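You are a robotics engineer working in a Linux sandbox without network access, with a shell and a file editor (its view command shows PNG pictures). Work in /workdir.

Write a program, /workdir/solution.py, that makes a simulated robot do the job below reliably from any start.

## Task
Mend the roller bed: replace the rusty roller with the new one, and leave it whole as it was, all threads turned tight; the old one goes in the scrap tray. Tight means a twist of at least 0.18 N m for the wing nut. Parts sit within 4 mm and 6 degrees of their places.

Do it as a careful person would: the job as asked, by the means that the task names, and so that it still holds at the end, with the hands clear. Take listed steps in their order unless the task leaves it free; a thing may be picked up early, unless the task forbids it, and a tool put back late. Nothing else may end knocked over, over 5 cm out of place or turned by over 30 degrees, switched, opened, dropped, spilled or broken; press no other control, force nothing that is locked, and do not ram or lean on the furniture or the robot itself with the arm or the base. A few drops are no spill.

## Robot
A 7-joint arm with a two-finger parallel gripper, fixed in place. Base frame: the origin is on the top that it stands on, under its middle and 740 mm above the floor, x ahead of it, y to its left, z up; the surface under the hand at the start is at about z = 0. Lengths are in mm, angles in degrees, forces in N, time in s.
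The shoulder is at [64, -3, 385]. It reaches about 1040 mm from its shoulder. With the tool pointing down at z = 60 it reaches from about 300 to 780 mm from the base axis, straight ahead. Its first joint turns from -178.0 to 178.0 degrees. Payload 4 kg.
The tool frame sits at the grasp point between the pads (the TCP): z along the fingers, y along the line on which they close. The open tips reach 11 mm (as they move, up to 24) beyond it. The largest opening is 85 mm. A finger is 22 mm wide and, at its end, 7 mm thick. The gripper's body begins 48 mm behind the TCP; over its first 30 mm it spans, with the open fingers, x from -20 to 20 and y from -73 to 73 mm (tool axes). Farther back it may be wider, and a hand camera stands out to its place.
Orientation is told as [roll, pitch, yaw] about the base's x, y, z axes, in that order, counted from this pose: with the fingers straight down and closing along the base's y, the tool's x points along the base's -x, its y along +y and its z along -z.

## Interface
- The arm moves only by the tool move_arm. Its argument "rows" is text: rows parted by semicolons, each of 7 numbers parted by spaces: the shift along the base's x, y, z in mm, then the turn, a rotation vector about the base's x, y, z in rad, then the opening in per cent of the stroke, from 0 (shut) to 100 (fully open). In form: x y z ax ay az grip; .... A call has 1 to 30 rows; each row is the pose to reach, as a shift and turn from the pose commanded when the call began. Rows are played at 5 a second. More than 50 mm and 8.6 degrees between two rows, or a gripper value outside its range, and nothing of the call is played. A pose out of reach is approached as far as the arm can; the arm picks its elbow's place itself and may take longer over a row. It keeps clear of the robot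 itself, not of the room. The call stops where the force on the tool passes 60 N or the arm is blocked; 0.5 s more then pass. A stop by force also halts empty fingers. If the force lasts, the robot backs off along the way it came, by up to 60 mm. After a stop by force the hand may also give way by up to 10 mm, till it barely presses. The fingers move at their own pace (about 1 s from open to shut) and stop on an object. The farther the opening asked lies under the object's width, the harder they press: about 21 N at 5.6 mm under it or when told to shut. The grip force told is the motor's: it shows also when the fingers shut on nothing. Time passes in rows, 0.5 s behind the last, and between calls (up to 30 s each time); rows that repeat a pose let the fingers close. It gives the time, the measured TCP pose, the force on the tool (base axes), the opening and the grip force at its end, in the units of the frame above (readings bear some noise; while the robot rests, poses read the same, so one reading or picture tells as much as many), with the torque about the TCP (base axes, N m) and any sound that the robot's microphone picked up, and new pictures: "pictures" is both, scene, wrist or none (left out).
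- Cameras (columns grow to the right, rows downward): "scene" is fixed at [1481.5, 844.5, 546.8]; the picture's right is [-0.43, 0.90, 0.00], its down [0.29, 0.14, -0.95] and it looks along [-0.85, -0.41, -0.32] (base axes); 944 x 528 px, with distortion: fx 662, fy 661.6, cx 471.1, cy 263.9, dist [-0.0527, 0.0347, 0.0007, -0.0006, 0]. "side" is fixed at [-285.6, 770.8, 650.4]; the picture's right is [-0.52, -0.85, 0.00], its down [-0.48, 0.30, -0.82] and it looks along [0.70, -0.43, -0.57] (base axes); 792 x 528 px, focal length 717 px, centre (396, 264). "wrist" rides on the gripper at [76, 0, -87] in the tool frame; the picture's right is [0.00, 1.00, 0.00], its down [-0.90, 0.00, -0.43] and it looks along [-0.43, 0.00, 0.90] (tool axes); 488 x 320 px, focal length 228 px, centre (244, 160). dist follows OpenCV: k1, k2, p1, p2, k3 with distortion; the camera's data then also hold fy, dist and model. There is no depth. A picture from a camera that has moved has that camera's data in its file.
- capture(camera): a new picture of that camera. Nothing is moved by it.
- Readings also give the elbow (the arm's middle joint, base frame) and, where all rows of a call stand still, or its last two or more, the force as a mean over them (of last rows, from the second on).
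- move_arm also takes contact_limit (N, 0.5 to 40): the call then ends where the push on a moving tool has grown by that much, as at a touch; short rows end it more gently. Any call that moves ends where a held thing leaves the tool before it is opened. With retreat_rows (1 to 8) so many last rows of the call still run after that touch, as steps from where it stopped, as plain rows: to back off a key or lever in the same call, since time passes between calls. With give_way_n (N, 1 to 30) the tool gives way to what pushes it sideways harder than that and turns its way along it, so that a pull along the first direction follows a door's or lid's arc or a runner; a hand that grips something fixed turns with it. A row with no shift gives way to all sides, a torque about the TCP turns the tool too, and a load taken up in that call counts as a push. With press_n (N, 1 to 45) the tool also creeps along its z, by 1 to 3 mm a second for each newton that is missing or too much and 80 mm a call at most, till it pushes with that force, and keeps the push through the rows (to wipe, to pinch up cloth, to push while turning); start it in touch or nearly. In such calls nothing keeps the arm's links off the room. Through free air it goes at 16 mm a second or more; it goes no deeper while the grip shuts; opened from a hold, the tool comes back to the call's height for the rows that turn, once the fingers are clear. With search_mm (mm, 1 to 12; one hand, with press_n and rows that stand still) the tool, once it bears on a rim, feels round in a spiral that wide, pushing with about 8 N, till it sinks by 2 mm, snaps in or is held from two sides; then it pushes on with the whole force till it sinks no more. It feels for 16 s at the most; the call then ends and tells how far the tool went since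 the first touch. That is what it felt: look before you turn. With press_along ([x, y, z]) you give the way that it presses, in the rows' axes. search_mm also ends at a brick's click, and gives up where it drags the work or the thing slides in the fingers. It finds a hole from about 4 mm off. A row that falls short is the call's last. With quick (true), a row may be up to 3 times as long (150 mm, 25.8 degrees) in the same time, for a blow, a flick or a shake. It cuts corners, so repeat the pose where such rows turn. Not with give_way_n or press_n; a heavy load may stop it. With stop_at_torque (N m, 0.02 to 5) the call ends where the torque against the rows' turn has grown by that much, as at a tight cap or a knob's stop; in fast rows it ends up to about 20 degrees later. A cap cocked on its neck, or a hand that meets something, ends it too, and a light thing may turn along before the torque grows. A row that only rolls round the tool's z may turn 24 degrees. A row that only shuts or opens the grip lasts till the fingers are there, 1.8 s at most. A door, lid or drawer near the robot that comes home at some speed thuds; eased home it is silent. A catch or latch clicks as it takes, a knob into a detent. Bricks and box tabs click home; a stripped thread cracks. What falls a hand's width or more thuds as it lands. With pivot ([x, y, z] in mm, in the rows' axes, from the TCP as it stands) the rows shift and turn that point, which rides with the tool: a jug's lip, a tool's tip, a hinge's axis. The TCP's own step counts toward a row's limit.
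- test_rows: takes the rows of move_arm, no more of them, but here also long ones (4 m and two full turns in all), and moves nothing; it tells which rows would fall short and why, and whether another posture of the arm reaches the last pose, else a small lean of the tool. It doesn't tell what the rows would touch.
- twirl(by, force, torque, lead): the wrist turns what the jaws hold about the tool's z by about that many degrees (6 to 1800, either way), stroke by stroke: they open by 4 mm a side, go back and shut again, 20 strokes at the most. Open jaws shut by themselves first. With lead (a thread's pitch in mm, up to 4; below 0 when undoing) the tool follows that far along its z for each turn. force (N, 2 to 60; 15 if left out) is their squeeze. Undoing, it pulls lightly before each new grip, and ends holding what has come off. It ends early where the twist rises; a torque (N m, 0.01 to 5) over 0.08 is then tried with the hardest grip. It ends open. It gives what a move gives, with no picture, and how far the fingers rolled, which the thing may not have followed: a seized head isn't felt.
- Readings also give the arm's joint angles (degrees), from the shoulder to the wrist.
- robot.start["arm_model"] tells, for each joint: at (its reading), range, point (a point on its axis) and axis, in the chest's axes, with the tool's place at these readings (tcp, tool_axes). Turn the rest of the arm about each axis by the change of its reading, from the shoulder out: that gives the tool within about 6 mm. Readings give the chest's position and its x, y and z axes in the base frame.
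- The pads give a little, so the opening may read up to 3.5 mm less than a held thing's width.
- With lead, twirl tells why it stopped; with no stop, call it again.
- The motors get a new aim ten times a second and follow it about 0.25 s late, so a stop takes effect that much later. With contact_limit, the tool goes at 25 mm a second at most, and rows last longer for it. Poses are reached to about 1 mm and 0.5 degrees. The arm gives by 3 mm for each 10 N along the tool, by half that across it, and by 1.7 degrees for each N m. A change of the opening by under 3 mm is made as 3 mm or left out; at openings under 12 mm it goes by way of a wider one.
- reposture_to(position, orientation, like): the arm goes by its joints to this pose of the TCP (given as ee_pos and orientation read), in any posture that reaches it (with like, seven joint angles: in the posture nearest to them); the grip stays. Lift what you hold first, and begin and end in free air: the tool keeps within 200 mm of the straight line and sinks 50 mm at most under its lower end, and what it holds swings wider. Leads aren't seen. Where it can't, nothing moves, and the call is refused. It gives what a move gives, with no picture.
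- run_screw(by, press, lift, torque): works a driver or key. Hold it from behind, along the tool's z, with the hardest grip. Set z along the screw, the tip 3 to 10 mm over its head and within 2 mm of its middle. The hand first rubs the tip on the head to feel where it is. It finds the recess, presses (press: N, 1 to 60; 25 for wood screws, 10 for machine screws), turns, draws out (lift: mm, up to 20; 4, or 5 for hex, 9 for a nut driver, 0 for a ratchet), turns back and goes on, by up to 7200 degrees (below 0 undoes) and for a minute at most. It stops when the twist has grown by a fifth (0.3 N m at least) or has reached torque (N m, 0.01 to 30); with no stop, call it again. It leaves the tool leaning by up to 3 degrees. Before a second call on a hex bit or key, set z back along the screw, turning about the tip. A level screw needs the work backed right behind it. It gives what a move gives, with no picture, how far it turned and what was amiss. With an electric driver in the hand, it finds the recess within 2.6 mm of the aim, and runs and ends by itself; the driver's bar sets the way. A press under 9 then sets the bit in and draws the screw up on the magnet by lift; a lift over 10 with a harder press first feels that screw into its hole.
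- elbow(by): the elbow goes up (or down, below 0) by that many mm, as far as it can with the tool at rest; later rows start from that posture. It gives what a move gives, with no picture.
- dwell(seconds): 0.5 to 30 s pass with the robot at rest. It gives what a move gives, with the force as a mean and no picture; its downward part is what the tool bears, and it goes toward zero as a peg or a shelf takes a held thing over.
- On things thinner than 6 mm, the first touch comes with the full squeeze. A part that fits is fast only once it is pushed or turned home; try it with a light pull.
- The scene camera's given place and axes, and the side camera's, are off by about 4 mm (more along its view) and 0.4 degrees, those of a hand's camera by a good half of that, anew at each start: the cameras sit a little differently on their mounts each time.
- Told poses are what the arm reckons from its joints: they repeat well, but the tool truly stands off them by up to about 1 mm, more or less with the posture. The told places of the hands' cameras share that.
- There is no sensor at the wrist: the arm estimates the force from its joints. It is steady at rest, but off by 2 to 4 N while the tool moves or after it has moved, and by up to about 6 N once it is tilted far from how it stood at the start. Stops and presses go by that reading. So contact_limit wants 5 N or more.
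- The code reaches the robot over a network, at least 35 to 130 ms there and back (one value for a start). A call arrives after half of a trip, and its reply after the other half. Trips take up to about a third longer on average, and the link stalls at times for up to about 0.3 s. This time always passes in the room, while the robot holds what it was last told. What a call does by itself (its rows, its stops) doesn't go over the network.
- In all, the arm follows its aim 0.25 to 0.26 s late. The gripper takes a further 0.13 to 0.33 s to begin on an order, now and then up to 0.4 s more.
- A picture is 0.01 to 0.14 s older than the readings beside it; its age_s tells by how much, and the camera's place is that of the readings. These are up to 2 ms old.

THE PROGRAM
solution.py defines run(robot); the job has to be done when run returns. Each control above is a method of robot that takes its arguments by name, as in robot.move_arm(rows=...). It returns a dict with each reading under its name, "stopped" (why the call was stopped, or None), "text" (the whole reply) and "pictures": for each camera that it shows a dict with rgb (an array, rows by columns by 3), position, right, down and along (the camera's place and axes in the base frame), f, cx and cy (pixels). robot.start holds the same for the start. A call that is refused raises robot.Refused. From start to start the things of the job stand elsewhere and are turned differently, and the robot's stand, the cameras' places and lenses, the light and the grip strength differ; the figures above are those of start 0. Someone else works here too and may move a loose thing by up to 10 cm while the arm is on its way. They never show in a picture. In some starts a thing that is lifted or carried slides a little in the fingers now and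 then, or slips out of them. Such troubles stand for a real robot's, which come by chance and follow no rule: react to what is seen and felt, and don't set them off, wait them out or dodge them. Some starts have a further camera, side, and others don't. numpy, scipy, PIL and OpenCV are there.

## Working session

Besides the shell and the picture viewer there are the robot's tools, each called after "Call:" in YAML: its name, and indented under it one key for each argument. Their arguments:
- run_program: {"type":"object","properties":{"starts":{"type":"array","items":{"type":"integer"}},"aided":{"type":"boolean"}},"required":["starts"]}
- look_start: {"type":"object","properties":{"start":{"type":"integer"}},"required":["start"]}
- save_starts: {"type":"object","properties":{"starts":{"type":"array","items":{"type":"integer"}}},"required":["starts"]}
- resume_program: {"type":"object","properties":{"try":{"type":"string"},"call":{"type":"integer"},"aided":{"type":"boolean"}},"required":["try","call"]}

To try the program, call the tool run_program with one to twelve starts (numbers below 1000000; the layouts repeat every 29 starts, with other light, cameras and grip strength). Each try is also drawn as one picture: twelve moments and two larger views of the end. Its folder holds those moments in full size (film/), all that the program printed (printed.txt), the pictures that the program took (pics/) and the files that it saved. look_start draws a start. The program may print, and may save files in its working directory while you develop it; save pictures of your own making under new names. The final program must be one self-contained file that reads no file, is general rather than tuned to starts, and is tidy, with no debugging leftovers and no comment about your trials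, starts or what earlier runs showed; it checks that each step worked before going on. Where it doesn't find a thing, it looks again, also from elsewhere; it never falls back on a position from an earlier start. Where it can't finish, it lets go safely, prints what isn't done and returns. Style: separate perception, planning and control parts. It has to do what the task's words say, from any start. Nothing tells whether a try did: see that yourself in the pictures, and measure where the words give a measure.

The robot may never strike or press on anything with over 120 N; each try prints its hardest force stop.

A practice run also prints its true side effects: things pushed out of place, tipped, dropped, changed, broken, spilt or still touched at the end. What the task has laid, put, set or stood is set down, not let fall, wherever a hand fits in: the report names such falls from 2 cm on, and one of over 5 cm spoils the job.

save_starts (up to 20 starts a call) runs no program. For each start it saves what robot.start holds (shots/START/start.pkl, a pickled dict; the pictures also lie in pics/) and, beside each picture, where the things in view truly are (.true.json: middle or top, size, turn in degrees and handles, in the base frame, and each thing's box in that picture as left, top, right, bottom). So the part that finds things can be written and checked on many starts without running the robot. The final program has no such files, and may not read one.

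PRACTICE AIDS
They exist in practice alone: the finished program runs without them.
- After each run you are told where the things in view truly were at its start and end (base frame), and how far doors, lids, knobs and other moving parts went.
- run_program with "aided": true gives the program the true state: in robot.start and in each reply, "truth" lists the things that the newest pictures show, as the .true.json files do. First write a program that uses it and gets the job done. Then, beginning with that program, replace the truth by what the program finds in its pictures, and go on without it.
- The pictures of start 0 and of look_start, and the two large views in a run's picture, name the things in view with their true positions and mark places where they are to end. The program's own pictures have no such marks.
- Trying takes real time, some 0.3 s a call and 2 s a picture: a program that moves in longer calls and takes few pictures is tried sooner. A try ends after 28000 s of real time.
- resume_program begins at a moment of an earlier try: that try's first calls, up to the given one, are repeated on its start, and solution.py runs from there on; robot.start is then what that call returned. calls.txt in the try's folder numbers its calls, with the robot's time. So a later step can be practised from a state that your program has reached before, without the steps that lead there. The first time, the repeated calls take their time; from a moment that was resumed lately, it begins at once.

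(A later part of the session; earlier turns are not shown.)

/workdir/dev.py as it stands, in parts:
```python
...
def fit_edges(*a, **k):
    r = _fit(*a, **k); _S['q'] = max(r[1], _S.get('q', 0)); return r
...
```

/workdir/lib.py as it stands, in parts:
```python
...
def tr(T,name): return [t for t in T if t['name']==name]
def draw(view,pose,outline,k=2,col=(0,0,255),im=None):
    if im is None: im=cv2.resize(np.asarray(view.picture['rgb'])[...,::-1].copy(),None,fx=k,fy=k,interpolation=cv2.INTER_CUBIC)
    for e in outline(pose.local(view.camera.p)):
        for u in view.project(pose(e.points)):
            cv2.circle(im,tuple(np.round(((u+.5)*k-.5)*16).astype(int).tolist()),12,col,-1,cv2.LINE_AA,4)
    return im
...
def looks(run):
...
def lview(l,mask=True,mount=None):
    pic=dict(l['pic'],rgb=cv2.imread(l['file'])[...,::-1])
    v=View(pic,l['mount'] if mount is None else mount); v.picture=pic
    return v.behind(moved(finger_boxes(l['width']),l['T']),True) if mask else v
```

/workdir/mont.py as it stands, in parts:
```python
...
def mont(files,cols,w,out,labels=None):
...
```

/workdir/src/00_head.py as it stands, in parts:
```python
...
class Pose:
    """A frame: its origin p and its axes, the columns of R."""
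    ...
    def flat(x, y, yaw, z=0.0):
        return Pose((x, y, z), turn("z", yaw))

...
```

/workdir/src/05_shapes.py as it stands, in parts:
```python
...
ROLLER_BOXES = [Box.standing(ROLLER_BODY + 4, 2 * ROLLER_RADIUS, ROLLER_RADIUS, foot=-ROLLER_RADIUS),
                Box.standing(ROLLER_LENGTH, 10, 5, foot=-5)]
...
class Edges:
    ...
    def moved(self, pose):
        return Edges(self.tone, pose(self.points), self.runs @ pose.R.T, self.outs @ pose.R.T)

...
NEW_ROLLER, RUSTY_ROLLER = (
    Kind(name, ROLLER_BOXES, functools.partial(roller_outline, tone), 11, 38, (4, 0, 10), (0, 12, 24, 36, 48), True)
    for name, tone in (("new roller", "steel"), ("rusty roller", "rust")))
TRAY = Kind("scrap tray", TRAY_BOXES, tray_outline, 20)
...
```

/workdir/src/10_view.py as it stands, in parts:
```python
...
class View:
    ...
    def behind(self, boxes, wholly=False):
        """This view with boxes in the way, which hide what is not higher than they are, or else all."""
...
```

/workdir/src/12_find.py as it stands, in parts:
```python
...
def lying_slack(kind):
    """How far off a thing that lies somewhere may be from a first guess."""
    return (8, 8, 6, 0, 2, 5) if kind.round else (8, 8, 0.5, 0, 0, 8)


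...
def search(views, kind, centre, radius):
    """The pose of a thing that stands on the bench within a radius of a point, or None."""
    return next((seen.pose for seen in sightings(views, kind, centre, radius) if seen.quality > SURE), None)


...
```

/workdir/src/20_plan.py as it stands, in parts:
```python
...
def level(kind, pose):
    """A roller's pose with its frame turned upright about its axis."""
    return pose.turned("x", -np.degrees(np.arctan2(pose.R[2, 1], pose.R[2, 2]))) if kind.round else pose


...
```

Call:
run_program:
  starts: [0,5,9]
  aided: true

```text
start 0: the program ran to its end; ended at 771 s after 455 calls; force stops 0; side effects: none; picture: runs/024_start0/film.png
truly, at the start (base frame, mm): roller middle [546.0, 380.0, 47.0], turned 180.0 degrees; roller middle [482.0, 380.0, 47.0], turned 180.0 degrees; new roller middle [683.0, 360.0, 27.0], turned 180.0 degrees; roller middle [354.0, 380.0, 47.0], turned 180.0 degrees; side guide middle [450.0, 475.0, 68.0], turned -180.0 degrees; side guide middle [450.0, 285.0, 68.0], turned -180.0 degrees; gauge bridge middle [450.0, 380.0, 97.0], turned -180.0 degrees; wing nut middle [450.0, 475.0, 123.0], turned -180.0 degrees; wing nut middle [450.0, 285.0, 123.0], turned -180.0 degrees; rusty roller middle [418.0, 380.0, 47.0], turned 180.0 degrees; bed scrap top [128.0, 301.0, 4.0], turned -178.0 degrees; scrap tray middle [128.0, 301.0, 20.0], turned -178.0 degrees; leaflet middle [530.0, 53.0, 133.0], turned -178.0 degrees
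truly, at the end (base frame, mm): roller middle [546.0, 380.0, 47.0], turned 180.0 degrees; roller middle [482.0, 380.0, 47.0], turned 180.0 degrees; new roller middle [417.0, 381.0, 47.0], turned -180.0 degrees; roller middle [354.0, 380.0, 47.0], turned 180.0 degrees; side guide middle [451.0, 476.0, 68.0], turned -180.0 degrees; side guide middle [450.0, 285.0, 68.0], turned -180.0 degrees; gauge bridge middle [450.0, 380.0, 97.0], turned 180.0 degrees; wing nut middle [517.0, 527.0, 11.0], turned -116.0 degrees; wing nut middle [450.0, 285.0, 123.0], turned -100.0 degrees; rusty roller middle [128.0, 303.0, 23.0], turned -178.0 degrees; bed scrap top [128.0, 301.0, 4.0], turned -178.0 degrees; leaflet middle [530.0, 53.0, 133.0], turned -178.0 degrees; scrap tray middle [128.0, 301.0, 20.0], turned -178.0 degrees
Stopped: the hand cannot get at the wing nut. Not done: turn a wing nut on and tight.
DROP wing nut is  #189 z71; back #189; locate wing nut #191; back #298; locate side guide #299; back #453 calls 456 t 771.2

start 5: the program ran to its end; ended at 1421 s after 1098 calls; force stops 0; side effects: none; picture: runs/024_start5/film.png
truly, at the start (base frame, mm): roller middle [271.0, 371.0, 47.0], turned 45.0 degrees; roller middle [317.0, 416.0, 47.0], turned 45.0 degrees; new roller middle [161.0, 288.0, 27.0], turned 45.0 degrees; roller middle [407.0, 506.0, 47.0], turned 45.0 degrees; side guide middle [407.0, 371.0, 68.0], turned 45.0 degrees; side guide middle [272.0, 506.0, 68.0], turned 45.0 degrees; gauge bridge middle [339.0, 438.0, 97.0], turned 45.0 degrees; wing nut middle [407.0, 371.0, 123.0], turned 45.0 degrees; wing nut middle [272.0, 506.0, 123.0], turned 45.0 degrees; rusty roller middle [362.0, 461.0, 47.0], turned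 45.0 degrees; bed scrap top [498.0, 649.0, 4.0], turned 44.0 degrees
truly, at the end (base frame, mm): roller middle [271.0, 371.0, 47.0], turned 45.0 degrees; roller middle [317.0, 416.0, 47.0], turned 45.0 degrees; new roller middle [362.0, 462.0, 47.0], turned 45.0 degrees; roller middle [407.0, 506.0, 47.0], turned 45.0 degrees; side guide middle [408.0, 372.0, 68.0], turned 45.0 degrees; side guide middle [273.0, 506.0, 68.0], turned 45.0 degrees; gauge bridge middle [340.0, 439.0, 97.0], turned 45.0 degrees; wing nut middle [407.0, 371.0, 123.0], turned 73.0 degrees; wing nut middle [272.0, 506.0, 123.0], turned 20.0 degrees; rusty roller middle [502.0, 650.0, 23.0], turned 44.0 degrees; bed scrap top [498.0, 649.0, 4.0], turned 44.0 degrees; leaflet middle [142.0, 677.0, 133.0], turned 52.0 degrees; scrap tray middle [498.0, 649.0, 20.0], turned 44.0 degrees
The roller bed is mended.
back #1096 calls 1099 t 1420.7

start 9: the program ran to its end; ended at 1131 s after 479 calls; force stops 0; side effects: none; picture: runs/024_start9/film.png
truly, at the start (base frame, mm): roller middle [454.0, -80.0, 47.0], turned 0.0 degrees; roller middle [518.0, -80.0, 47.0], turned 0.0 degrees; new roller middle [477.0, 92.0, 19.0], turned -106.0 degrees; roller middle [646.0, -80.0, 47.0], turned 0.0 degrees; side guide middle [550.0, -175.0, 68.0], turned 0.0 degrees; side guide middle [550.0, 15.0, 68.0], turned 0.0 degrees; gauge bridge middle [550.0, -80.0, 97.0], turned 0.0 degrees; wing nut middle [550.0, -175.0, 123.0], turned 0.0 degrees; wing nut middle [550.0, 15.0, 123.0], turned 0.0 degrees; rusty roller middle [582.0, -80.0, 47.0], turned 0.0 degrees; bed scrap top [934.0, 35.0, 4.0], turned 18.0 degrees
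truly, at the end (base frame, mm): roller middle [454.0, -80.0, 47.0], turned 0.0 degrees; roller middle [518.0, -80.0, 47.0], turned 0.0 degrees; new roller middle [477.0, 92.0, 19.0], turned -106.0 degrees; roller middle [646.0, -80.0, 47.0], turned 0.0 degrees; side guide middle [754.0, -75.0, 14.0], turned -90.0 degrees; side guide middle [658.0, 123.0, 14.0], turned -7.0 degrees; gauge bridge middle [265.0, -181.0, 15.0], turned 68.0 degrees; wing nut middle [545.0, -261.0, 11.0], turned -1.0 degrees; wing nut middle [616.0, 76.0, 11.0], turned -91.0 degrees; rusty roller middle [957.0, 43.0, 23.0], turned 17.0 degrees; bed scrap top [932.0, 35.0, 4.0], turned 18.0 degrees; scrap tray middle [932.0, 35.0, 20.0], turned 18.0 degrees; leaflet middle [601.0, 289.0, 133.0], turned 3.0 degrees
Stopped: the hand did not get through. Not done: lay the rusty roller in the scrap tray; fit the new roller; put back a side guide; put back a side guide; put back the bridge; turn a wing nut on and tight; turn a wing nut on and tight.
back #257; locate scrap tray #283; back #293; back #321; back #323; back #350; locate scrap tray #378; back #389; back #417; back #446; back #448; back #473; back #476 calls 480 t 1131.2
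```

```bash
cd /workdir && awk '/#18[5-9]/{f=1} f' runs/024_start0/log.txt | head -14 | cut -c1-200; tail -5 runs/024_start0/log.txt | cut -c1-200; echo; grep -E "^>|put_on|tighten" runs/024_start5/log.txt | tr '\n' ';' | cut -c1-900; echo; sed -n '254,262p;270,283p' runs/024_start9/all.txt | cut -c1-220
```

```text
    rises #186 True [449.9 474.5 148.7]
    = None
  > park  #187
    #189 t346 [518.3 527.8  71.2] F [0.7, -0.6, 0.3] Tz 0.08 w 0.0 stopped in row 4: the held thing left the tool; the commanded pose is now the measured one 
    ! Lost('the wing nut is not where it should be')
  ! Lost('the wing nut is not where it should be')
> back_off  #189
> felt_on_stud  #191
  = False
> locate wing nut #191
  =  [516.5 526.1   0.1][ 0.   0.  63.5] ERR [-0.5 -0.9 -0. ] yaw -0.5 tilt 0
> remove wing nut #200
> remove bridge #200
  > take bridge #200
        ! Trouble('the hand cannot get at the wing nut')
      ! Trouble('the hand cannot get at the wing nut')
    ! Trouble('the hand cannot get at the wing nut')
  ! Trouble('the hand cannot get at the wing nut')
> back_off  #453

> survey  #0;> remove wing nut #18;> remove wing nut #103;> remove bridge #187;> remove side guide #205;> remove side guide #223;> scrap rusty roller #241;> fit new roller #261;> fit side guide #283;> fit side guide #304;> fit bridge #340;> fasten wing nut #360;  > put_on  #360;  > tighten  #380;> fasten wing nut #447;  > put_on  #447;  > tighten  #465;> back_off  #1096;

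#253 t476.9 [580.9 -84.7  97.6][-179.8    0.1  -90.1] aim [581.1 -84.7  61.9][180.    0.  -90.1] F [-1.1, 1.4, -4.8] T [-0.23, -0.05, -0.18] w 37.6 [-13.  51.  -6.  89.   8.  40. -87.] 
#254 t477.7 [580.8 -84.8  96.8][-179.8    0.1  -90.1] aim [581.1 -84.7  96.9][180.    0.  -90.1] F [-1.1, 1.4, -4.8] T [-0.23, -0.06, -0.18] w 37.6 [-13.  51.  -6.  89.   8.  40. -87.] 
#255 t479.4 [580.6 -84.2 116.7][-180.     0.1  -90.1] aim [581.1 -84.7  96.9][180.    0.  -90.1] F [0.1, 0.5, -6.7] T [-0.2, 0.16, -0.01] w 37.6 [-13.  49.  -6.  89.   7.  42. -86.] 
#256 t482.8 [942.7  33.  116.1][-144.     0.3  -72.4] aim [581.  -84.6 116.8][180.    0.  -90.1] F [-0.6, -1.3, -3.0] T [-0.04, 0.26, -0.13] w 37.6 [ -6.  80. -20.  30.   8.  38. -69.] 
#257 t483.6 [934.5  35.   63.7][-145.4    1.   -72.4] aim [942.8  33.7 116.7][-143.8    0.3  -72.2] F [-0.5, 0.4, -2.8] T [-0.02, 0.37, 0.01] w 37.6 [ -6.  84. -20.  29.   8.  36. -68.] 
#258 t486.2 [942.5  33.7 132.6][-144.     0.4  -72.4] aim [934.5  35.   63.7][-145.4    1.   -72.4] F [0.0, -0.7, -4.5] T [0.01, 0.17, -0.14] w 37.6 [ -6.  78. -20.  30.   7.  39. -69.] 
#259 t488.5 [943.3  33.1 210.1][-143.9    0.2  -72.4] aim [942.5  33.7 132.6][-144.     0.4  -72.4] F [-1.1, 0.7, 1.0] T [-0.2, 0.54, -0.2] w 37.6 [ -6.  73. -19.  27.   7.  47. -70.] 
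#260 t495.1 [387.2 160.7 199.6][-174.6    0.5   69.2] aim [942.9  33.4 206.3][-143.9    0.3  -72.4] F [-1.0, -0.5, -3.1] T [0.12, -0.03, 0.0] w 37.6 [-13.  40. -54. 114.  37.  50.   8.] 
#261 t496.8 [312.1 183.2 199.5][-179.6    0.6   92.5] aim [387.1 160.4 202.6][-174.7    0.4   68.8] F [-0.2, 0.8, -4.0] T [-0.09, 0.16, 0.01] w 37.6 [ -6.  35. -59. 126.  45.  44.   9.] 
#269 t537.9 [314.1 184.   78.5][-179.8    0.1   92. ] aim [313.6 183.5  79. ][-179.8    0.1   92. ] F [1.6, 0.8, -1.9] T [-0.15, 0.43, 0.01] w 51.9 [ 12.  47. -33. 131.  75.  24. -17.] 
#270 t538.7 [312.  184.7  78.4][-179.8    0.1   92.6] aim [313.6 183.5  79. ][-179.8    0.1   92. ] F [1.9, 0.0, -1.3] T [-0.01, 0.41, 0.03] w 51.9 [ 13.  47. -32. 131.  75.  24. -17.] 
#271 t539.6 [312.2 184.6  78.5][-179.8    0.1   92.5] aim [312.2 184.3  78.9][-180.     0.    92.4] F [1.9, 0.0, -1.3] T [-0.01, 0.42, 0.03] w 51.9 [ 12.  47. -32. 131.  75.  24. -17.] 
#272 t540.4 [309.6 183.6  70.7][180.   -1.4  92.5] aim [312.2 184.3  78.9][-180.     0.    92.4] F [1.1, -0.2, -0.8] T [0.03, 0.26, 0.08] w 51.9 [ 14.  48. -29. 133.  83.  20. -24.] 
#273 t542.4 [309.8 185.2  36.2][179.9  -1.9  92.5] aim [309.9 183.6  71.1][180.   -1.7  92.4] F [-1.9, 0.0, 0.5] T [-0.05, -0.17, 0.08] w 51.9 [ 16.  54. -26. 132. 102.  20. -42.] 
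#274 t543.3 [309.9 185.1  36.5][179.8  -1.9  92.5] aim [309.9 184.6  36.1][180.   -1.7  92.4] F [-2.0, 0.0, 0.6] T [-0.05, -0.18, 0.08] w 51.9 [ 15.  54. -26. 133. 102.  20. -42.] 
#275 t544.7 [310.1 185.2  36.6][179.8  -1.9  92.5] aim [309.9 184.6  36.1][180.   -1.7  92.4] F [-2.5, -0.4, 1.2] T [0.08, -0.25, 0.08] w 37.6 [ 15.  54. -26. 132. 102.  20. -42.] 
#276 t545.5 [310.1 185.1  36.6][179.8  -1.9  92.5] aim [309.9 184.6  36.1][180.   -1.7  92.4] F [-2.6, -0.4, 1.4] T [0.07, -0.24, 0.08] w 37.6 [ 16.  54. -26. 132. 102.  20. -42.] 
#277 t548.0 [310.2 184.5  71.6][179.7  -1.9  92.5] aim [309.9 184.6  36.1][180.   -1.7  92.4] F [-1.9, 1.0, -5.0] T [-0.17, -0.09, -0.22] w 37.6 [ 16.  47. -26. 133.  83.  17. -24.] 
#278 t548.9 [310.1 184.5  71.3][179.8  -1.8  92.5] aim [309.9 184.6  71.1][180.   -1.7  92.4] F [-2.0, 1.0, -5.0] T [-0.17, -0.1, -0.21] w 37.6 [ 16.  47. -26. 133.  83.  18. -24.] 
#279 t553.0 [309.1 185.  206.7][179.8  -1.9  92.5] aim [309.9 184.6  71.1][180.   -1.7  92.4] F [-1.2, 0.7, -4.2] T [-0.14, -0.08, -0.11] w 37.6 [ -8.  32. -59. 128.  42.  41.  13.] 
#280 t559.6 [850.2  56.7 206.3][-146.8   -1.5  -49.5] aim [309.8 184.7 206.9][180.   -1.8  92.4] F [-1.6, 1.5, -3.5] T [-0.31, 0.02, -0.21] w 37.6 [-15.  65. -29.  51.   5.  43. -45.] 
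#281 t561.4 [947.9  33.1 205.8][-141.2   -1.7  -73.5] aim [849.5  56.6 206.9][-146.7   -1.6  -49.7] F [-2.4, 0.2, -3.7] T [-0.01, 0.04, -0.16] w 37.6 [ -5.  71. -15.  34.   4.  38. -70.] 
#282 t562.8 [944.4  33.8  77.9][-141.6   -1.5  -73.5] aim [947.6  33.2 206.7][-141.2   -1.6  -73.4] F [0.3, 0.2, -2.5] T [0.05, 0.39, -0.07] w 37.6 [ -5.  81. -15.  35.   3.  28. -67.] 
```

```bash
cd /workdir && cat > logs.py <<'E'
import re,numpy as np,glob
def calls(run):
    R=[]
    for l in open(glob.glob('/workdir/runs/%s*'%run)[0]+'/all.txt'):
        a=[np.array(x.replace(',',' ').split(),float) for x in re.findall(r'\[([^\]]*)\]',l)]
        if len(a)<7: continue
        R.append(dict(n=int(l.split()[0][1:]),t=float(l.split()[1][1:]),p=a[0],o=a[1],aim=a[2],F=a[4],T=a[5],j=a[6],w=float(re.search(r' w (\S+)',l)[1]),stop=l.split(']')[-1].strip()))
    return R
E
python3 - <<'E'
from logs import *
for run in ('024_start0','024_start5','024_start9'):
    R=calls(run); s=[]
    for a,b,c in zip(R,R[1:],R[2:]):
        if b['p'][2]-a['p'][2]<-15 and not b['stop'] and np.linalg.norm(c['p'][:2]-b['p'][:2])<12 and c['t']-b['t']<1.2:
            s.append((int(np.hypot(b['p'][0]-60,b['p'][1])),int(b['j'][1]),int(b['p'][2]-a['p'][2]),round(c['p'][2]-b['p'][2],1)))
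    print(run,[x for x in sorted(s) if x[0]>600 or abs(x[3])>1.5])
E
sed -n '284,296p' runs/024_start9/all.txt | cut -c1-200; awk '/> tighten  #465/{f=1} f' runs/024_start5/log.txt | head -24 | cut -c1-150
```

```text
024_start0 [(614, 59, -28, np.float64(-10.7)), (615, 63, -80, np.float64(0.0)), (695, 74, -81, np.float64(0.4)), (715, 77, -19, np.float64(-0.4)), (719, 81, -34, np.float64(0.3))]
024_start5 [(506, 48, -29, np.float64(-10.0)), (549, 52, -30, np.float64(-10.0)), (631, 65, -89, np.float64(0.2)), (631, 66, -87, np.float64(-0.2)), (632, 70, -40, np.float64(0.0)), (632, 70, -34, np.float64(0.0)), (779, 79, -36, np.float64(0.8)), (780, 83, -42, np.float64(-0.3))]
024_start9 [(609, 64, -88, np.float64(0.3)), (696, 74, -87, np.float64(0.1)), (797, 64, -81, np.float64(-0.4)), (797, 65, -82, np.float64(0.0)), (885, 80, -129, np.float64(9.2)), (885, 81, -127, np.float64(10.0))]
#283 t563.8 [947.7  33.4  87.9][-141.2   -1.7  -73.5] aim [947.   33.3  85.4][-141.2   -1.6  -73.4] F [-2.1, -0.4, -3.4] T [0.12, 0.06, -0.18] w 37.6 [ -5.  81. -15.  34.   3.  28. -67.] 
#284 t566.4 [948.2  33.2 258.6][-141.3   -1.7  -73.5] aim [947.   33.3  85.4][-141.2   -1.6  -73.4] F [-1.0, -0.4, -1.8] T [-0.09, 0.33, -0.29] w 37.6 [ -5.  69. -16.  30.   5.  45. -71.] 
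#285 t571.2 [820.5  29.6 259.3][173.4 -22.9  18.9] aim [947.2  33.3 256.3][-141.3   -1.6  -73.4] F [-1.3, 0.6, -3.2] T [0.04, 0.11, -0.19] w 37.6 [ -5.  55. -18.  54.  20.  50.   5.] 
#286 t572.8 [820.3  28.6 257.6][173.4 -22.9  18.9] aim [819.7  29.5 256.4][173.2 -23.   19.1] F [-1.3, 1.5, -2.8] T [-0.09, 0.13, -0.18] w 37.6 [ -5.  55. -18.  54.  20.  50.   5.] 
#287 t574.1 [856.2  31.2 256.7][173.3 -22.9  19. ] aim [819.7  29.5 256.4][173.2 -23.   19.1] F [-1.7, 0.7, -4.5] T [-0.12, -0.07, -0.11] w 37.6 [ -3.  61. -18.  40.  19.  57.   8.] 
#288 t575.5 [856.6  31.5 174.3][173.4 -22.8  18.9] aim [855.9  31.5 256.4][173.2 -23.   19.1] F [-2.3, 1.1, -3.7] T [-0.1, -0.03, -0.03] w 37.6 [ -3.  65. -16.  46.  20.  47.   6.] 
#289 t576.3 [856.7  31.5 174.3][173.4 -22.9  18.9] aim [856.   31.6 173.6][173.3 -23.   19.1] F [-1.8, 1.3, -3.0] T [-0.15, 0.09, -0.11] w 37.6 [ -3.  65. -16.  46.  20.  47.   6.] 
#290 t579.6 [856.6  31.6 174.5][-162.7  -16.8  -44.5] aim [856.   31.6 173.6][173.3 -23.   19.1] F [-1.9, -0.7, -1.3] T [0.09, 0.13, -0.07] w 37.6 [ -0.  64.  -7.  47.   9.  45. -48.] 
#291 t580.4 [856.3  31.1 174. ][-162.7  -16.7  -44.5] aim [856.   31.6 173.7][-162.7  -16.8  -44.8] F [-1.9, -0.4, -1.7] T [0.04, 0.13, -0.07] w 37.6 [ -0.  64.  -8.  47.   9.  45. -48.] 
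#292 t583.6 [946.9  34.  174.3][-141.1   -1.7  -73.6] aim [856.   31.6 173.7][-162.7  -16.8  -44.8] F [-1.8, 0.3, -4.4] T [-0.15, -0.02, -0.18] w 37.6 [ -4.  72. -10.  36.  -4.  34. -66.] 
#293 t584.8 [940.6  34.8  68.7][-142.1   -1.3  -73.5] aim [947.1  34.  173.8][-141.2   -1.6  -73.5] F [0.5, -0.8, -4.7] T [0.11, 0.21, 0.03] w 37.6 [ -4.  81. -10.  35.  -4.  28. -64.] 
#294 t587.2 [946.4  33.5 131.2][-141.2   -1.7  -73.5] aim [940.6  34.8  68.7][-142.1   -1.3  -73.5] F [-2.3, 2.2, -3.0] T [-0.19, 0.01, -0.48] w 37.6 [ -4.  76. -10.  36.  -5.  31. -65.] 
#295 t589.9 [945.9  34.7 226. ][-141.6   -1.6  -73.4] aim [946.4  33.5 131.2][-141.2   -1.7  -73.5] F [0.2, 0.4, -2.6] T [-0.07, 0.27, -0.02] w 37.6 [ -3.  69.  -8.  33.  -5.  41. -67.] 
  > tighten  #465
    grip #469 [-0.1 -0.1 33.5] w16.8
    grip #474 [-0.  -0.3 33.1] w16.8
    grip #479 [-0.6 -0.2 32.2] w16.8
    grip #484 [ 0.1 -0.4 32.1] w16.8
    grip #489 [-0.4  0.  31.1] w16.8
    grip #494 [-0.3 -0.2 30.8] w16.8
    grip #499 [-0.3 -0.3 29.9] w16.8
    grip #504 [-0.2 -0.4 29.3] w16.8
    grip #509 [-0.5 -0.2 28.9] w16.8
    grip #514 [-0.4 -0.3 28.1] w16.8
    grip #519 [ 0.1 -0.5 27.3] w16.8
    grip #524 [ 0.2 -0.4 26.7] w16.8
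    #525 t894 [271.7 506.  138.5] F [-1.2, -0.5, -0.6] Tz -0.15 w 15.9 stopped in row 9: the torque grew by the amount asked; the commanded pose is no
    #526 t895 [271.7 505.9 138.5] F [-1.2, -1.2, -0.6] Tz -0.03 w 15.9 stopped in row 1: the torque grew by the amount asked; the commanded pose is no
    #527 t896 [271.7 505.8 138.5] F [-0.1, -2.1, 0.7] Tz 0.11 w 15.9 stopped in row 1: the torque grew by the amount asked; the commanded pose is now 
    #528 t897 [271.7 505.8 138.5] F [-1.1, -0.5, -0.9] Tz 0.07 w 15.9 stopped in row 1: the torque grew by the amount asked; the commanded pose is now
    #529 t898 [271.7 505.7 138.5] F [-1.7, 0.4, -0.3] Tz -0.13 w 15.9 stopped in row 1: the torque grew by the amount asked; the commanded pose is now
    #530 t899 [271.7 505.7 138.5] F [-0.5, -2.8, -2.1] Tz 0.03 w 15.9 stopped in row 1: the torque grew by the amount asked; the commanded pose is now
    #531 t900 [271.7 505.7 138.5] F [-2.0, -0.1, -0.9] Tz -0.04 w 15.9 stopped in row 1: the torque grew by the amount asked; the commanded pose is no
    #532 t901 [271.7 505.7 138.5] F [-1.6, -0.5, -1.4] Tz 0.06 w 15.9 stopped in row 1: the torque grew by the amount asked; the commanded pose is now
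    #533 t902 [271.7 505.7 138.4] F [-1.0, -1.2, -0.9] Tz 0.04 w 15.9 stopped in row 1: the torque grew by the amount asked; the commanded pose is now
    #534 t903 [271.7 505.7 138.4] F [2.3, -2.3, -2.1] Tz 0.16 w 15.9 stopped in row 1: the torque grew by the amount asked; the commanded pose is now 
    #535 t904 [271.7 505.7 138.4] F [-1.0, -1.9, -1.8] Tz 0.01 w 15.9 stopped in row 1: the torque grew by the amount asked; the commanded pose is now
```

```bash
cd /workdir && sed -n '525,534p;600,602p;1084,1097p' runs/024_start5/all.txt | cut -c1-240 | sed 's/aim \[[^]]*\]//'
```

```text
#524 t891.6 [272.1 505.6 138.6][180.    0.  157.1] [180.    0.  157.3] F [-2.7, -4.0, -0.4] T [0.35, -0.51, -0.01] w 16.8 [ 38.  65. -60.  82.  59.  67.  50.] 
#525 t894.2 [271.7 506.  138.5][180.   -0.1  93. ] [180.    0.  157.3] F [-1.2, -0.5, -0.6] T [0.12, -0.42, -0.15] w 15.9 [ 42.  60. -48.  83.  48.  60.  -8.] stopped in row 9: the torque grew by the amount asked; the
#526 t895.1 [271.7 505.9 138.5][180.   -0.2  91.3] [180.   -0.1  93. ] F [-1.2, -1.2, -0.6] T [0.26, -0.29, -0.03] w 15.9 [ 43.  59. -48.  83.  48.  59. -10.] stopped in row 1: the torque grew by the amount asked; the
#527 t896.2 [271.7 505.8 138.5][-180.    -0.1   88.5] [180.   -0.2  91.3] F [-0.1, -2.1, 0.7] T [0.23, -0.24, 0.11] w 15.9 [ 43.  59. -47.  83.  47.  59. -12.] stopped in row 1: the torque grew by the amount asked; th
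#528 t897.1 [271.7 505.8 138.5][180.   -0.1  86.8] [-180.    -0.1   88.5] F [-1.1, -0.5, -0.9] T [0.22, -0.37, 0.07] w 15.9 [ 43.  59. -46.  83.  46.  59. -14.] stopped in row 1: the torque grew by the amount asked; t
#529 t898.1 [271.7 505.7 138.5][180.   -0.1  84.8] [180.   -0.1  86.8] F [-1.7, 0.4, -0.3] T [0.1, -0.3, -0.13] w 15.9 [ 44.  58. -46.  83.  46.  58. -15.] stopped in row 1: the torque grew by the amount asked; the c
#530 t899.0 [271.7 505.7 138.5][180.   -0.1  83.2] [180.   -0.1  84.8] F [-0.5, -2.8, -2.1] T [0.58, -0.03, 0.03] w 15.9 [ 44.  58. -45.  83.  45.  58. -16.] stopped in row 1: the torque grew by the amount asked; the 
#531 t900.0 [271.7 505.7 138.5][180.   -0.1  81.8] [180.   -0.1  83.2] F [-2.0, -0.1, -0.9] T [0.14, -0.42, -0.04] w 15.9 [ 44.  58. -45.  83.  45.  58. -18.] stopped in row 1: the torque grew by the amount asked; the
#532 t900.9 [271.7 505.7 138.5][180.   -0.1  79.9] [180.   -0.1  81.8] F [-1.6, -0.5, -1.4] T [-0.05, -0.44, 0.06] w 15.9 [ 44.  58. -44.  83.  44.  58. -19.] stopped in row 1: the torque grew by the amount asked; the
#533 t901.8 [271.7 505.7 138.4][180.    0.   79.1] [180.   -0.1  79.9] F [-1.0, -1.2, -0.9] T [0.18, -0.28, 0.04] w 15.9 [ 44.  58. -44.  83.  44.  57. -20.] stopped in row 1: the torque grew by the amount asked; the 
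#599 t962.7 [271.7 505.5 138.2][-179.8   -0.4   38.5] [-179.8   -0.5   38.8] F [0.6, -0.2, -1.0] T [0.1, -0.22, 0.48] w 16.8 [ 54.  51. -23.  84.  24.  49. -47.] stopped in row 1: the torque grew by the amount asked; 
#600 t963.6 [271.7 505.5 138.2][-179.8   -0.5   38.5] [-179.8   -0.4   38.5] F [0.6, -2.5, -0.9] T [0.34, -0.25, 0.44] w 16.8 [ 54.  51. -23.  84.  24.  49. -46.] stopped in row 1: the torque grew by the amount asked;
#601 t964.5 [271.7 505.5 138.2][-179.8   -0.5   38.5] [-179.8   -0.5   38.5] F [-1.2, -0.9, -1.7] T [0.53, -0.37, 0.39] w 16.8 [ 55.  51. -23.  84.  24.  49. -46.] stopped in row 1: the torque grew by the amount asked
#1083 t1405.1 [271.8 505.3 135.5][180.   -0.2  -9.5] [180.   -0.2  -9.4] F [-1.7, -1.8, 0.4] T [0.28, -0.57, 0.31] w 16.8 [ 71.  49.   7.  84.  -7.  47. -71.] stopped in row 1: the torque grew by the amount asked; the
#1084 t1406.0 [271.8 505.3 135.5][180.   -0.2  -9.4] [180.   -0.2  -9.5] F [-1.5, -3.1, 0.4] T [0.51, -0.33, 0.31] w 16.8 [ 71.  49.   7.  84.  -7.  47. -71.] stopped in row 1: the torque grew by the amount asked; the
#1085 t1406.9 [271.8 505.3 135.5][180.   -0.2  -9.6] [180.   -0.2  -9.4] F [0.0, -1.5, -0.3] T [0.34, -0.31, 0.33] w 16.8 [ 71.  49.   7.  84.  -7.  47. -71.] stopped in row 1: the torque grew by the amount asked; the
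#1086 t1407.8 [271.8 505.3 135.5][180.   -0.2  -9.5] [180.   -0.2  -9.6] F [-2.1, 0.3, -1.2] T [0.21, -0.73, 0.22] w 16.8 [ 71.  49.   7.  84.  -7.  47. -71.] stopped in row 1: the torque grew by the amount asked; the
#1087 t1408.7 [271.8 505.3 135.5][180.   -0.2  -9.9] [180.   -0.2  -9.5] F [-1.2, -2.4, 0.4] T [0.16, -0.21, 0.42] w 16.8 [ 72.  49.   8.  84.  -8.  47. -71.] stopped in row 1: the torque grew by the amount asked; the
#1088 t1409.6 [271.8 505.3 135.5][-179.9   -0.2  -10.1] [180.   -0.2  -9.9] F [-1.0, -2.4, -0.5] T [0.62, -0.47, 0.32] w 16.8 [ 72.  49.   8.  84.  -8.  47. -72.] stopped in row 1: the torque grew by the amount asked;
#1089 t1410.5 [271.8 505.3 135.5][-179.9   -0.2  -10.2] [-179.9   -0.2  -10.1] F [0.0, -1.0, -3.5] T [0.16, -0.19, 0.53] w 16.8 [ 72.  49.   8.  84.  -8.  47. -72.] stopped in row 1: the torque grew by the amount aske
#1090 t1411.4 [271.8 505.3 135.5][-179.9   -0.2  -10. ] [-179.9   -0.2  -10.2] F [-1.3, -1.1, -0.6] T [0.22, -0.48, 0.41] w 16.8 [ 72.  49.   8.  84.  -8.  47. -72.] stopped in row 1: the torque grew by the amount ask
#1091 t1412.3 [271.8 505.3 135.5][-179.9   -0.2  -10. ] [-179.9   -0.2  -10. ] F [-1.7, 0.9, -1.5] T [-0.06, -0.54, 0.43] w 16.8 [ 72.  49.   8.  84.  -8.  47. -72.] stopped in row 1: the torque grew by the amount ask
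#1092 t1413.2 [271.8 505.3 135.5][-179.9   -0.2  -10.3] [-179.9   -0.2  -10. ] F [-0.7, -1.2, -0.9] T [0.37, -0.36, 0.47] w 16.8 [ 72.  49.   8.  84.  -8.  47. -72.] stopped in row 1: the torque grew by the amount ask
#1093 t1414.2 [271.8 505.3 135.5][-179.9   -0.2  -10.3] [-179.9   -0.2  -10.3] F [-0.1, -1.5, -2.2] T [0.38, -0.22, 0.55] w 16.8 [ 72.  49.   8.  84.  -8.  47. -72.] stopped in row 1: the torque grew by the amount ask
#1094 t1415.1 [271.8 505.3 135.5][-179.9   -0.2  -10.3] [-179.9   -0.2  -10.3] F [0.5, -2.9, -0.5] T [0.36, 0.11, 0.66] w 16.8 [ 72.  49.   8.  84.  -8.  47. -72.] stopped in row 1: the torque grew by the amount asked
#1095 t1416.4 [271.8 505.3 135.4][-179.9   -0.2  -11.3] [-179.9   -0.2  -10.3] F [-0.3, 0.2, -1.5] T [0.07, -0.21, -0.18] w 49.6 [ 72.  49.   8.  84.  -8.  47. -73.] 
#1096 t1417.4 [271.6 505.5 180.5][-179.9   -0.3  -11.3] [-179.9   -0.2  -10.3] F [0.1, -2.5, -2.1] T [0.37, -0.07, -0.15] w 49.6 [ 72.  45.   8.  83.  -7.  52. -73.] 
```

```bash
cd /workdir && awk '/> scrap/{f=1} f' runs/024_start9/log.txt | sed -n '20,75p' | grep -v SHORT | cut -c1-170; python3 - <<'E'
from lib import *
L=looks('024_start9')
ims=[]
l=L[283]; t=tr(l['truth'],'bed scrap')[0]; P=Pose.flat(*t['top'][:2],t['yaw']+90)
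for n in (283,289,291):
    l=L[n]; v=lview(l)
    if l['held']: v=v.behind(moved(ROLLER_BOXES,level(RUSTY_ROLLER,l['T']@Pose(*l['hold']))),True); v.picture=lview(l).picture
    p,q=fit_edges([v],TRAY.outline,P,lying_slack(TRAY)); print(n,q,p.p-P.p,p.yaw-P.yaw)
    ims.append(draw(v,p,TRAY.outline,1))
mont.mont(ims,3,488,'v/a.png',[283,289,291])
E
```

```text
  > take rusty roller #268
    still_there #271 True q0.84 [310.1 181.1  21. ][  0.    1.7 -87.6] ERR [-0.9  1.1  2. ] yaw 0.4 tilt 8
    still_there #274 True q0.85 [310.  180.5  19. ][  0.    1.4 -87.4] ERR [-1.   0.5  0. ] yaw 0.6 tilt 8
    inspect #276 True q0.85 [-5.6 -1.  15. ][  3.4  -0.3 179.9] ERR [-0.7 -0.1  2.4] yaw 0.4 tilt 8
    > lift  #276
      inspect #278 True q0.80 [-5.5 -1.4 15.2][  3.1  -0.3 179.9] ERR [-1.   0.4  3. ] yaw 0.4 tilt 8
  > lay_in_tray rusty roller #278
    > locate scrap tray #283
      =  [932.9  34.8  -0.4][  0.    0.  107.6] ERR [-1.1 -0.2 -0.4] yaw -0.4 tilt 0
    ! Blocked('the hand did not get through')
  ! Blocked('the hand did not get through')
> back_off  #293
> park  #294
  inspect #299 True q0.83 [-6.4 -1.5 14.8][  6.1  -0.3 179.7] ERR [-1.2  0.1  3.1] yaw 0.4 tilt 7
  #301 t604 [314.9 185.2  36.5] F [-0.2, 1.9, -3.4] Tz -0.08 w 37.6 stopped in row 2: the force on the tool changed by as much as was asked; the commanded pose now lies o
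  #302 t605 [315.2 184.9  36.5] F [1.2, 0.0, -4.7] Tz -0.08 w 37.6 stopped in row 1: the force on the tool changed by as much as was asked; the commanded pose now lies on
  #303 t606 [315.7 185.5  36.7] F [0.9, 0.5, -4.8] Tz -0.11 w 37.6 stopped in row 1: the force on the tool changed by as much as was asked; the commanded pose now lies on
  inspect #304 True q0.89 [-6.  -1.6 14.2][  6.8  -0.3 179.7] ERR [-1.8 -0.6  3.3] yaw 0.4 tilt 8
  > let_go  #304
> scrap rusty roller #306
  > take rusty roller #306
    still_there #310 True q0.81 [314.6 181.3  22.7][  0.    2.1 -87.5] ERR [-1.4  1.3  3.7] yaw 0.5 tilt 8
    still_there #313 True q0.81 [314.4 180.6  20.7][  0.    0.5 -87.5] ERR [-1.6  0.6  1.7] yaw 0.5 tilt 8
    inspect #315 True q0.82 [-5.2 -1.3 15.1][  -4.6   -0.3 -179.9] ERR [-1.2  0.1  3.5] yaw 0.5 tilt 8
    > lift  #315
      inspect #317 True q0.76 [-5.6 -1.5 14.3][  7.2   0.3 179.6] ERR [-1.2 -0.4  4.4] yaw 0.1 tilt 8
  > lay_in_tray rusty roller #317
    #321 t668 [930.8  32.5  60.3] F [-0.4, 0.8, -3.2] Tz -0.05 w 37.6 stopped in row 4: the arm was blocked; the commanded pose is now the measured one 
    ! Blocked('the hand did not get through')
  ! Blocked('the hand did not get through')
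> back_off  #321
> park  #322
  ! Blocked('the hand did not get through')
> back_off  #323
> park  #324
  inspect #328 True q0.78 [-5.4 -1.7 15.6][  5.6   0.3 179.9] ERR [-2.   0.1  3.1] yaw -0.1 tilt 8
  #330 t692 [314.8 184.6  37.5] F [-0.8, 1.0, -2.4] Tz -0.01 w 37.6 stopped in row 2: the force on the tool changed by as much as was asked; the commanded pose now lies o
  #331 t693 [315.  184.8  37.5] F [-0.7, 1.6, -1.8] Tz 0.0 w 37.6 stopped in row 1: the force on the tool changed by as much as was asked; the commanded pose now lies on 
  #332 t694 [315.2 184.7  37.5] F [0.1, -0.7, -3.7] Tz -0.06 w 37.6 stopped in row 1: the force on the tool changed by as much as was asked; the commanded pose now lies o
  inspect #333 True q0.82 [-5.1 -1.4 15.8][  5.    0.3 179.8] ERR [-1.   0.5  2.6] yaw -0.7 tilt 8
  > let_go  #333
> scrap rusty roller #335
  > take rusty roller #335
    still_there #339 True q0.83 [314.  181.3  22.5][  0.    1.8 -87.4] ERR [-1.   1.3  3.5] yaw -0.4 tilt 8
    still_there #342 True q0.74 [314.  180.9  21.2][  0.    1.4 -87.5] ERR [-1.   0.9  2.2] yaw -0.5 tilt 8
    inspect #344 True q0.88 [-4.1 -1.4 16.7][  -0.4   -0.  -179.8] ERR [-0.7  1.   1.8] yaw -0.3 tilt 8
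    > lift  #344
      inspect #346 True q0.81 [-5.5 -1.6 15.3][  -5.4    0.  -179.8] ERR [-1.3  0.2  3.3] yaw -0.4 tilt 8
  > lay_in_tray rusty roller #346
    ! Blocked('the hand did not get through')
  ! Blocked('the hand did not get through')
283 0.0 [0. 0. 0.] 0.0
289 1.0 [-1.31649562 -0.1928926  -0.41750224] -0.3210274141254388
291 1.0 [-0.87556784 -0.24006918 -0.531401  ] -0.5302982832311187
```

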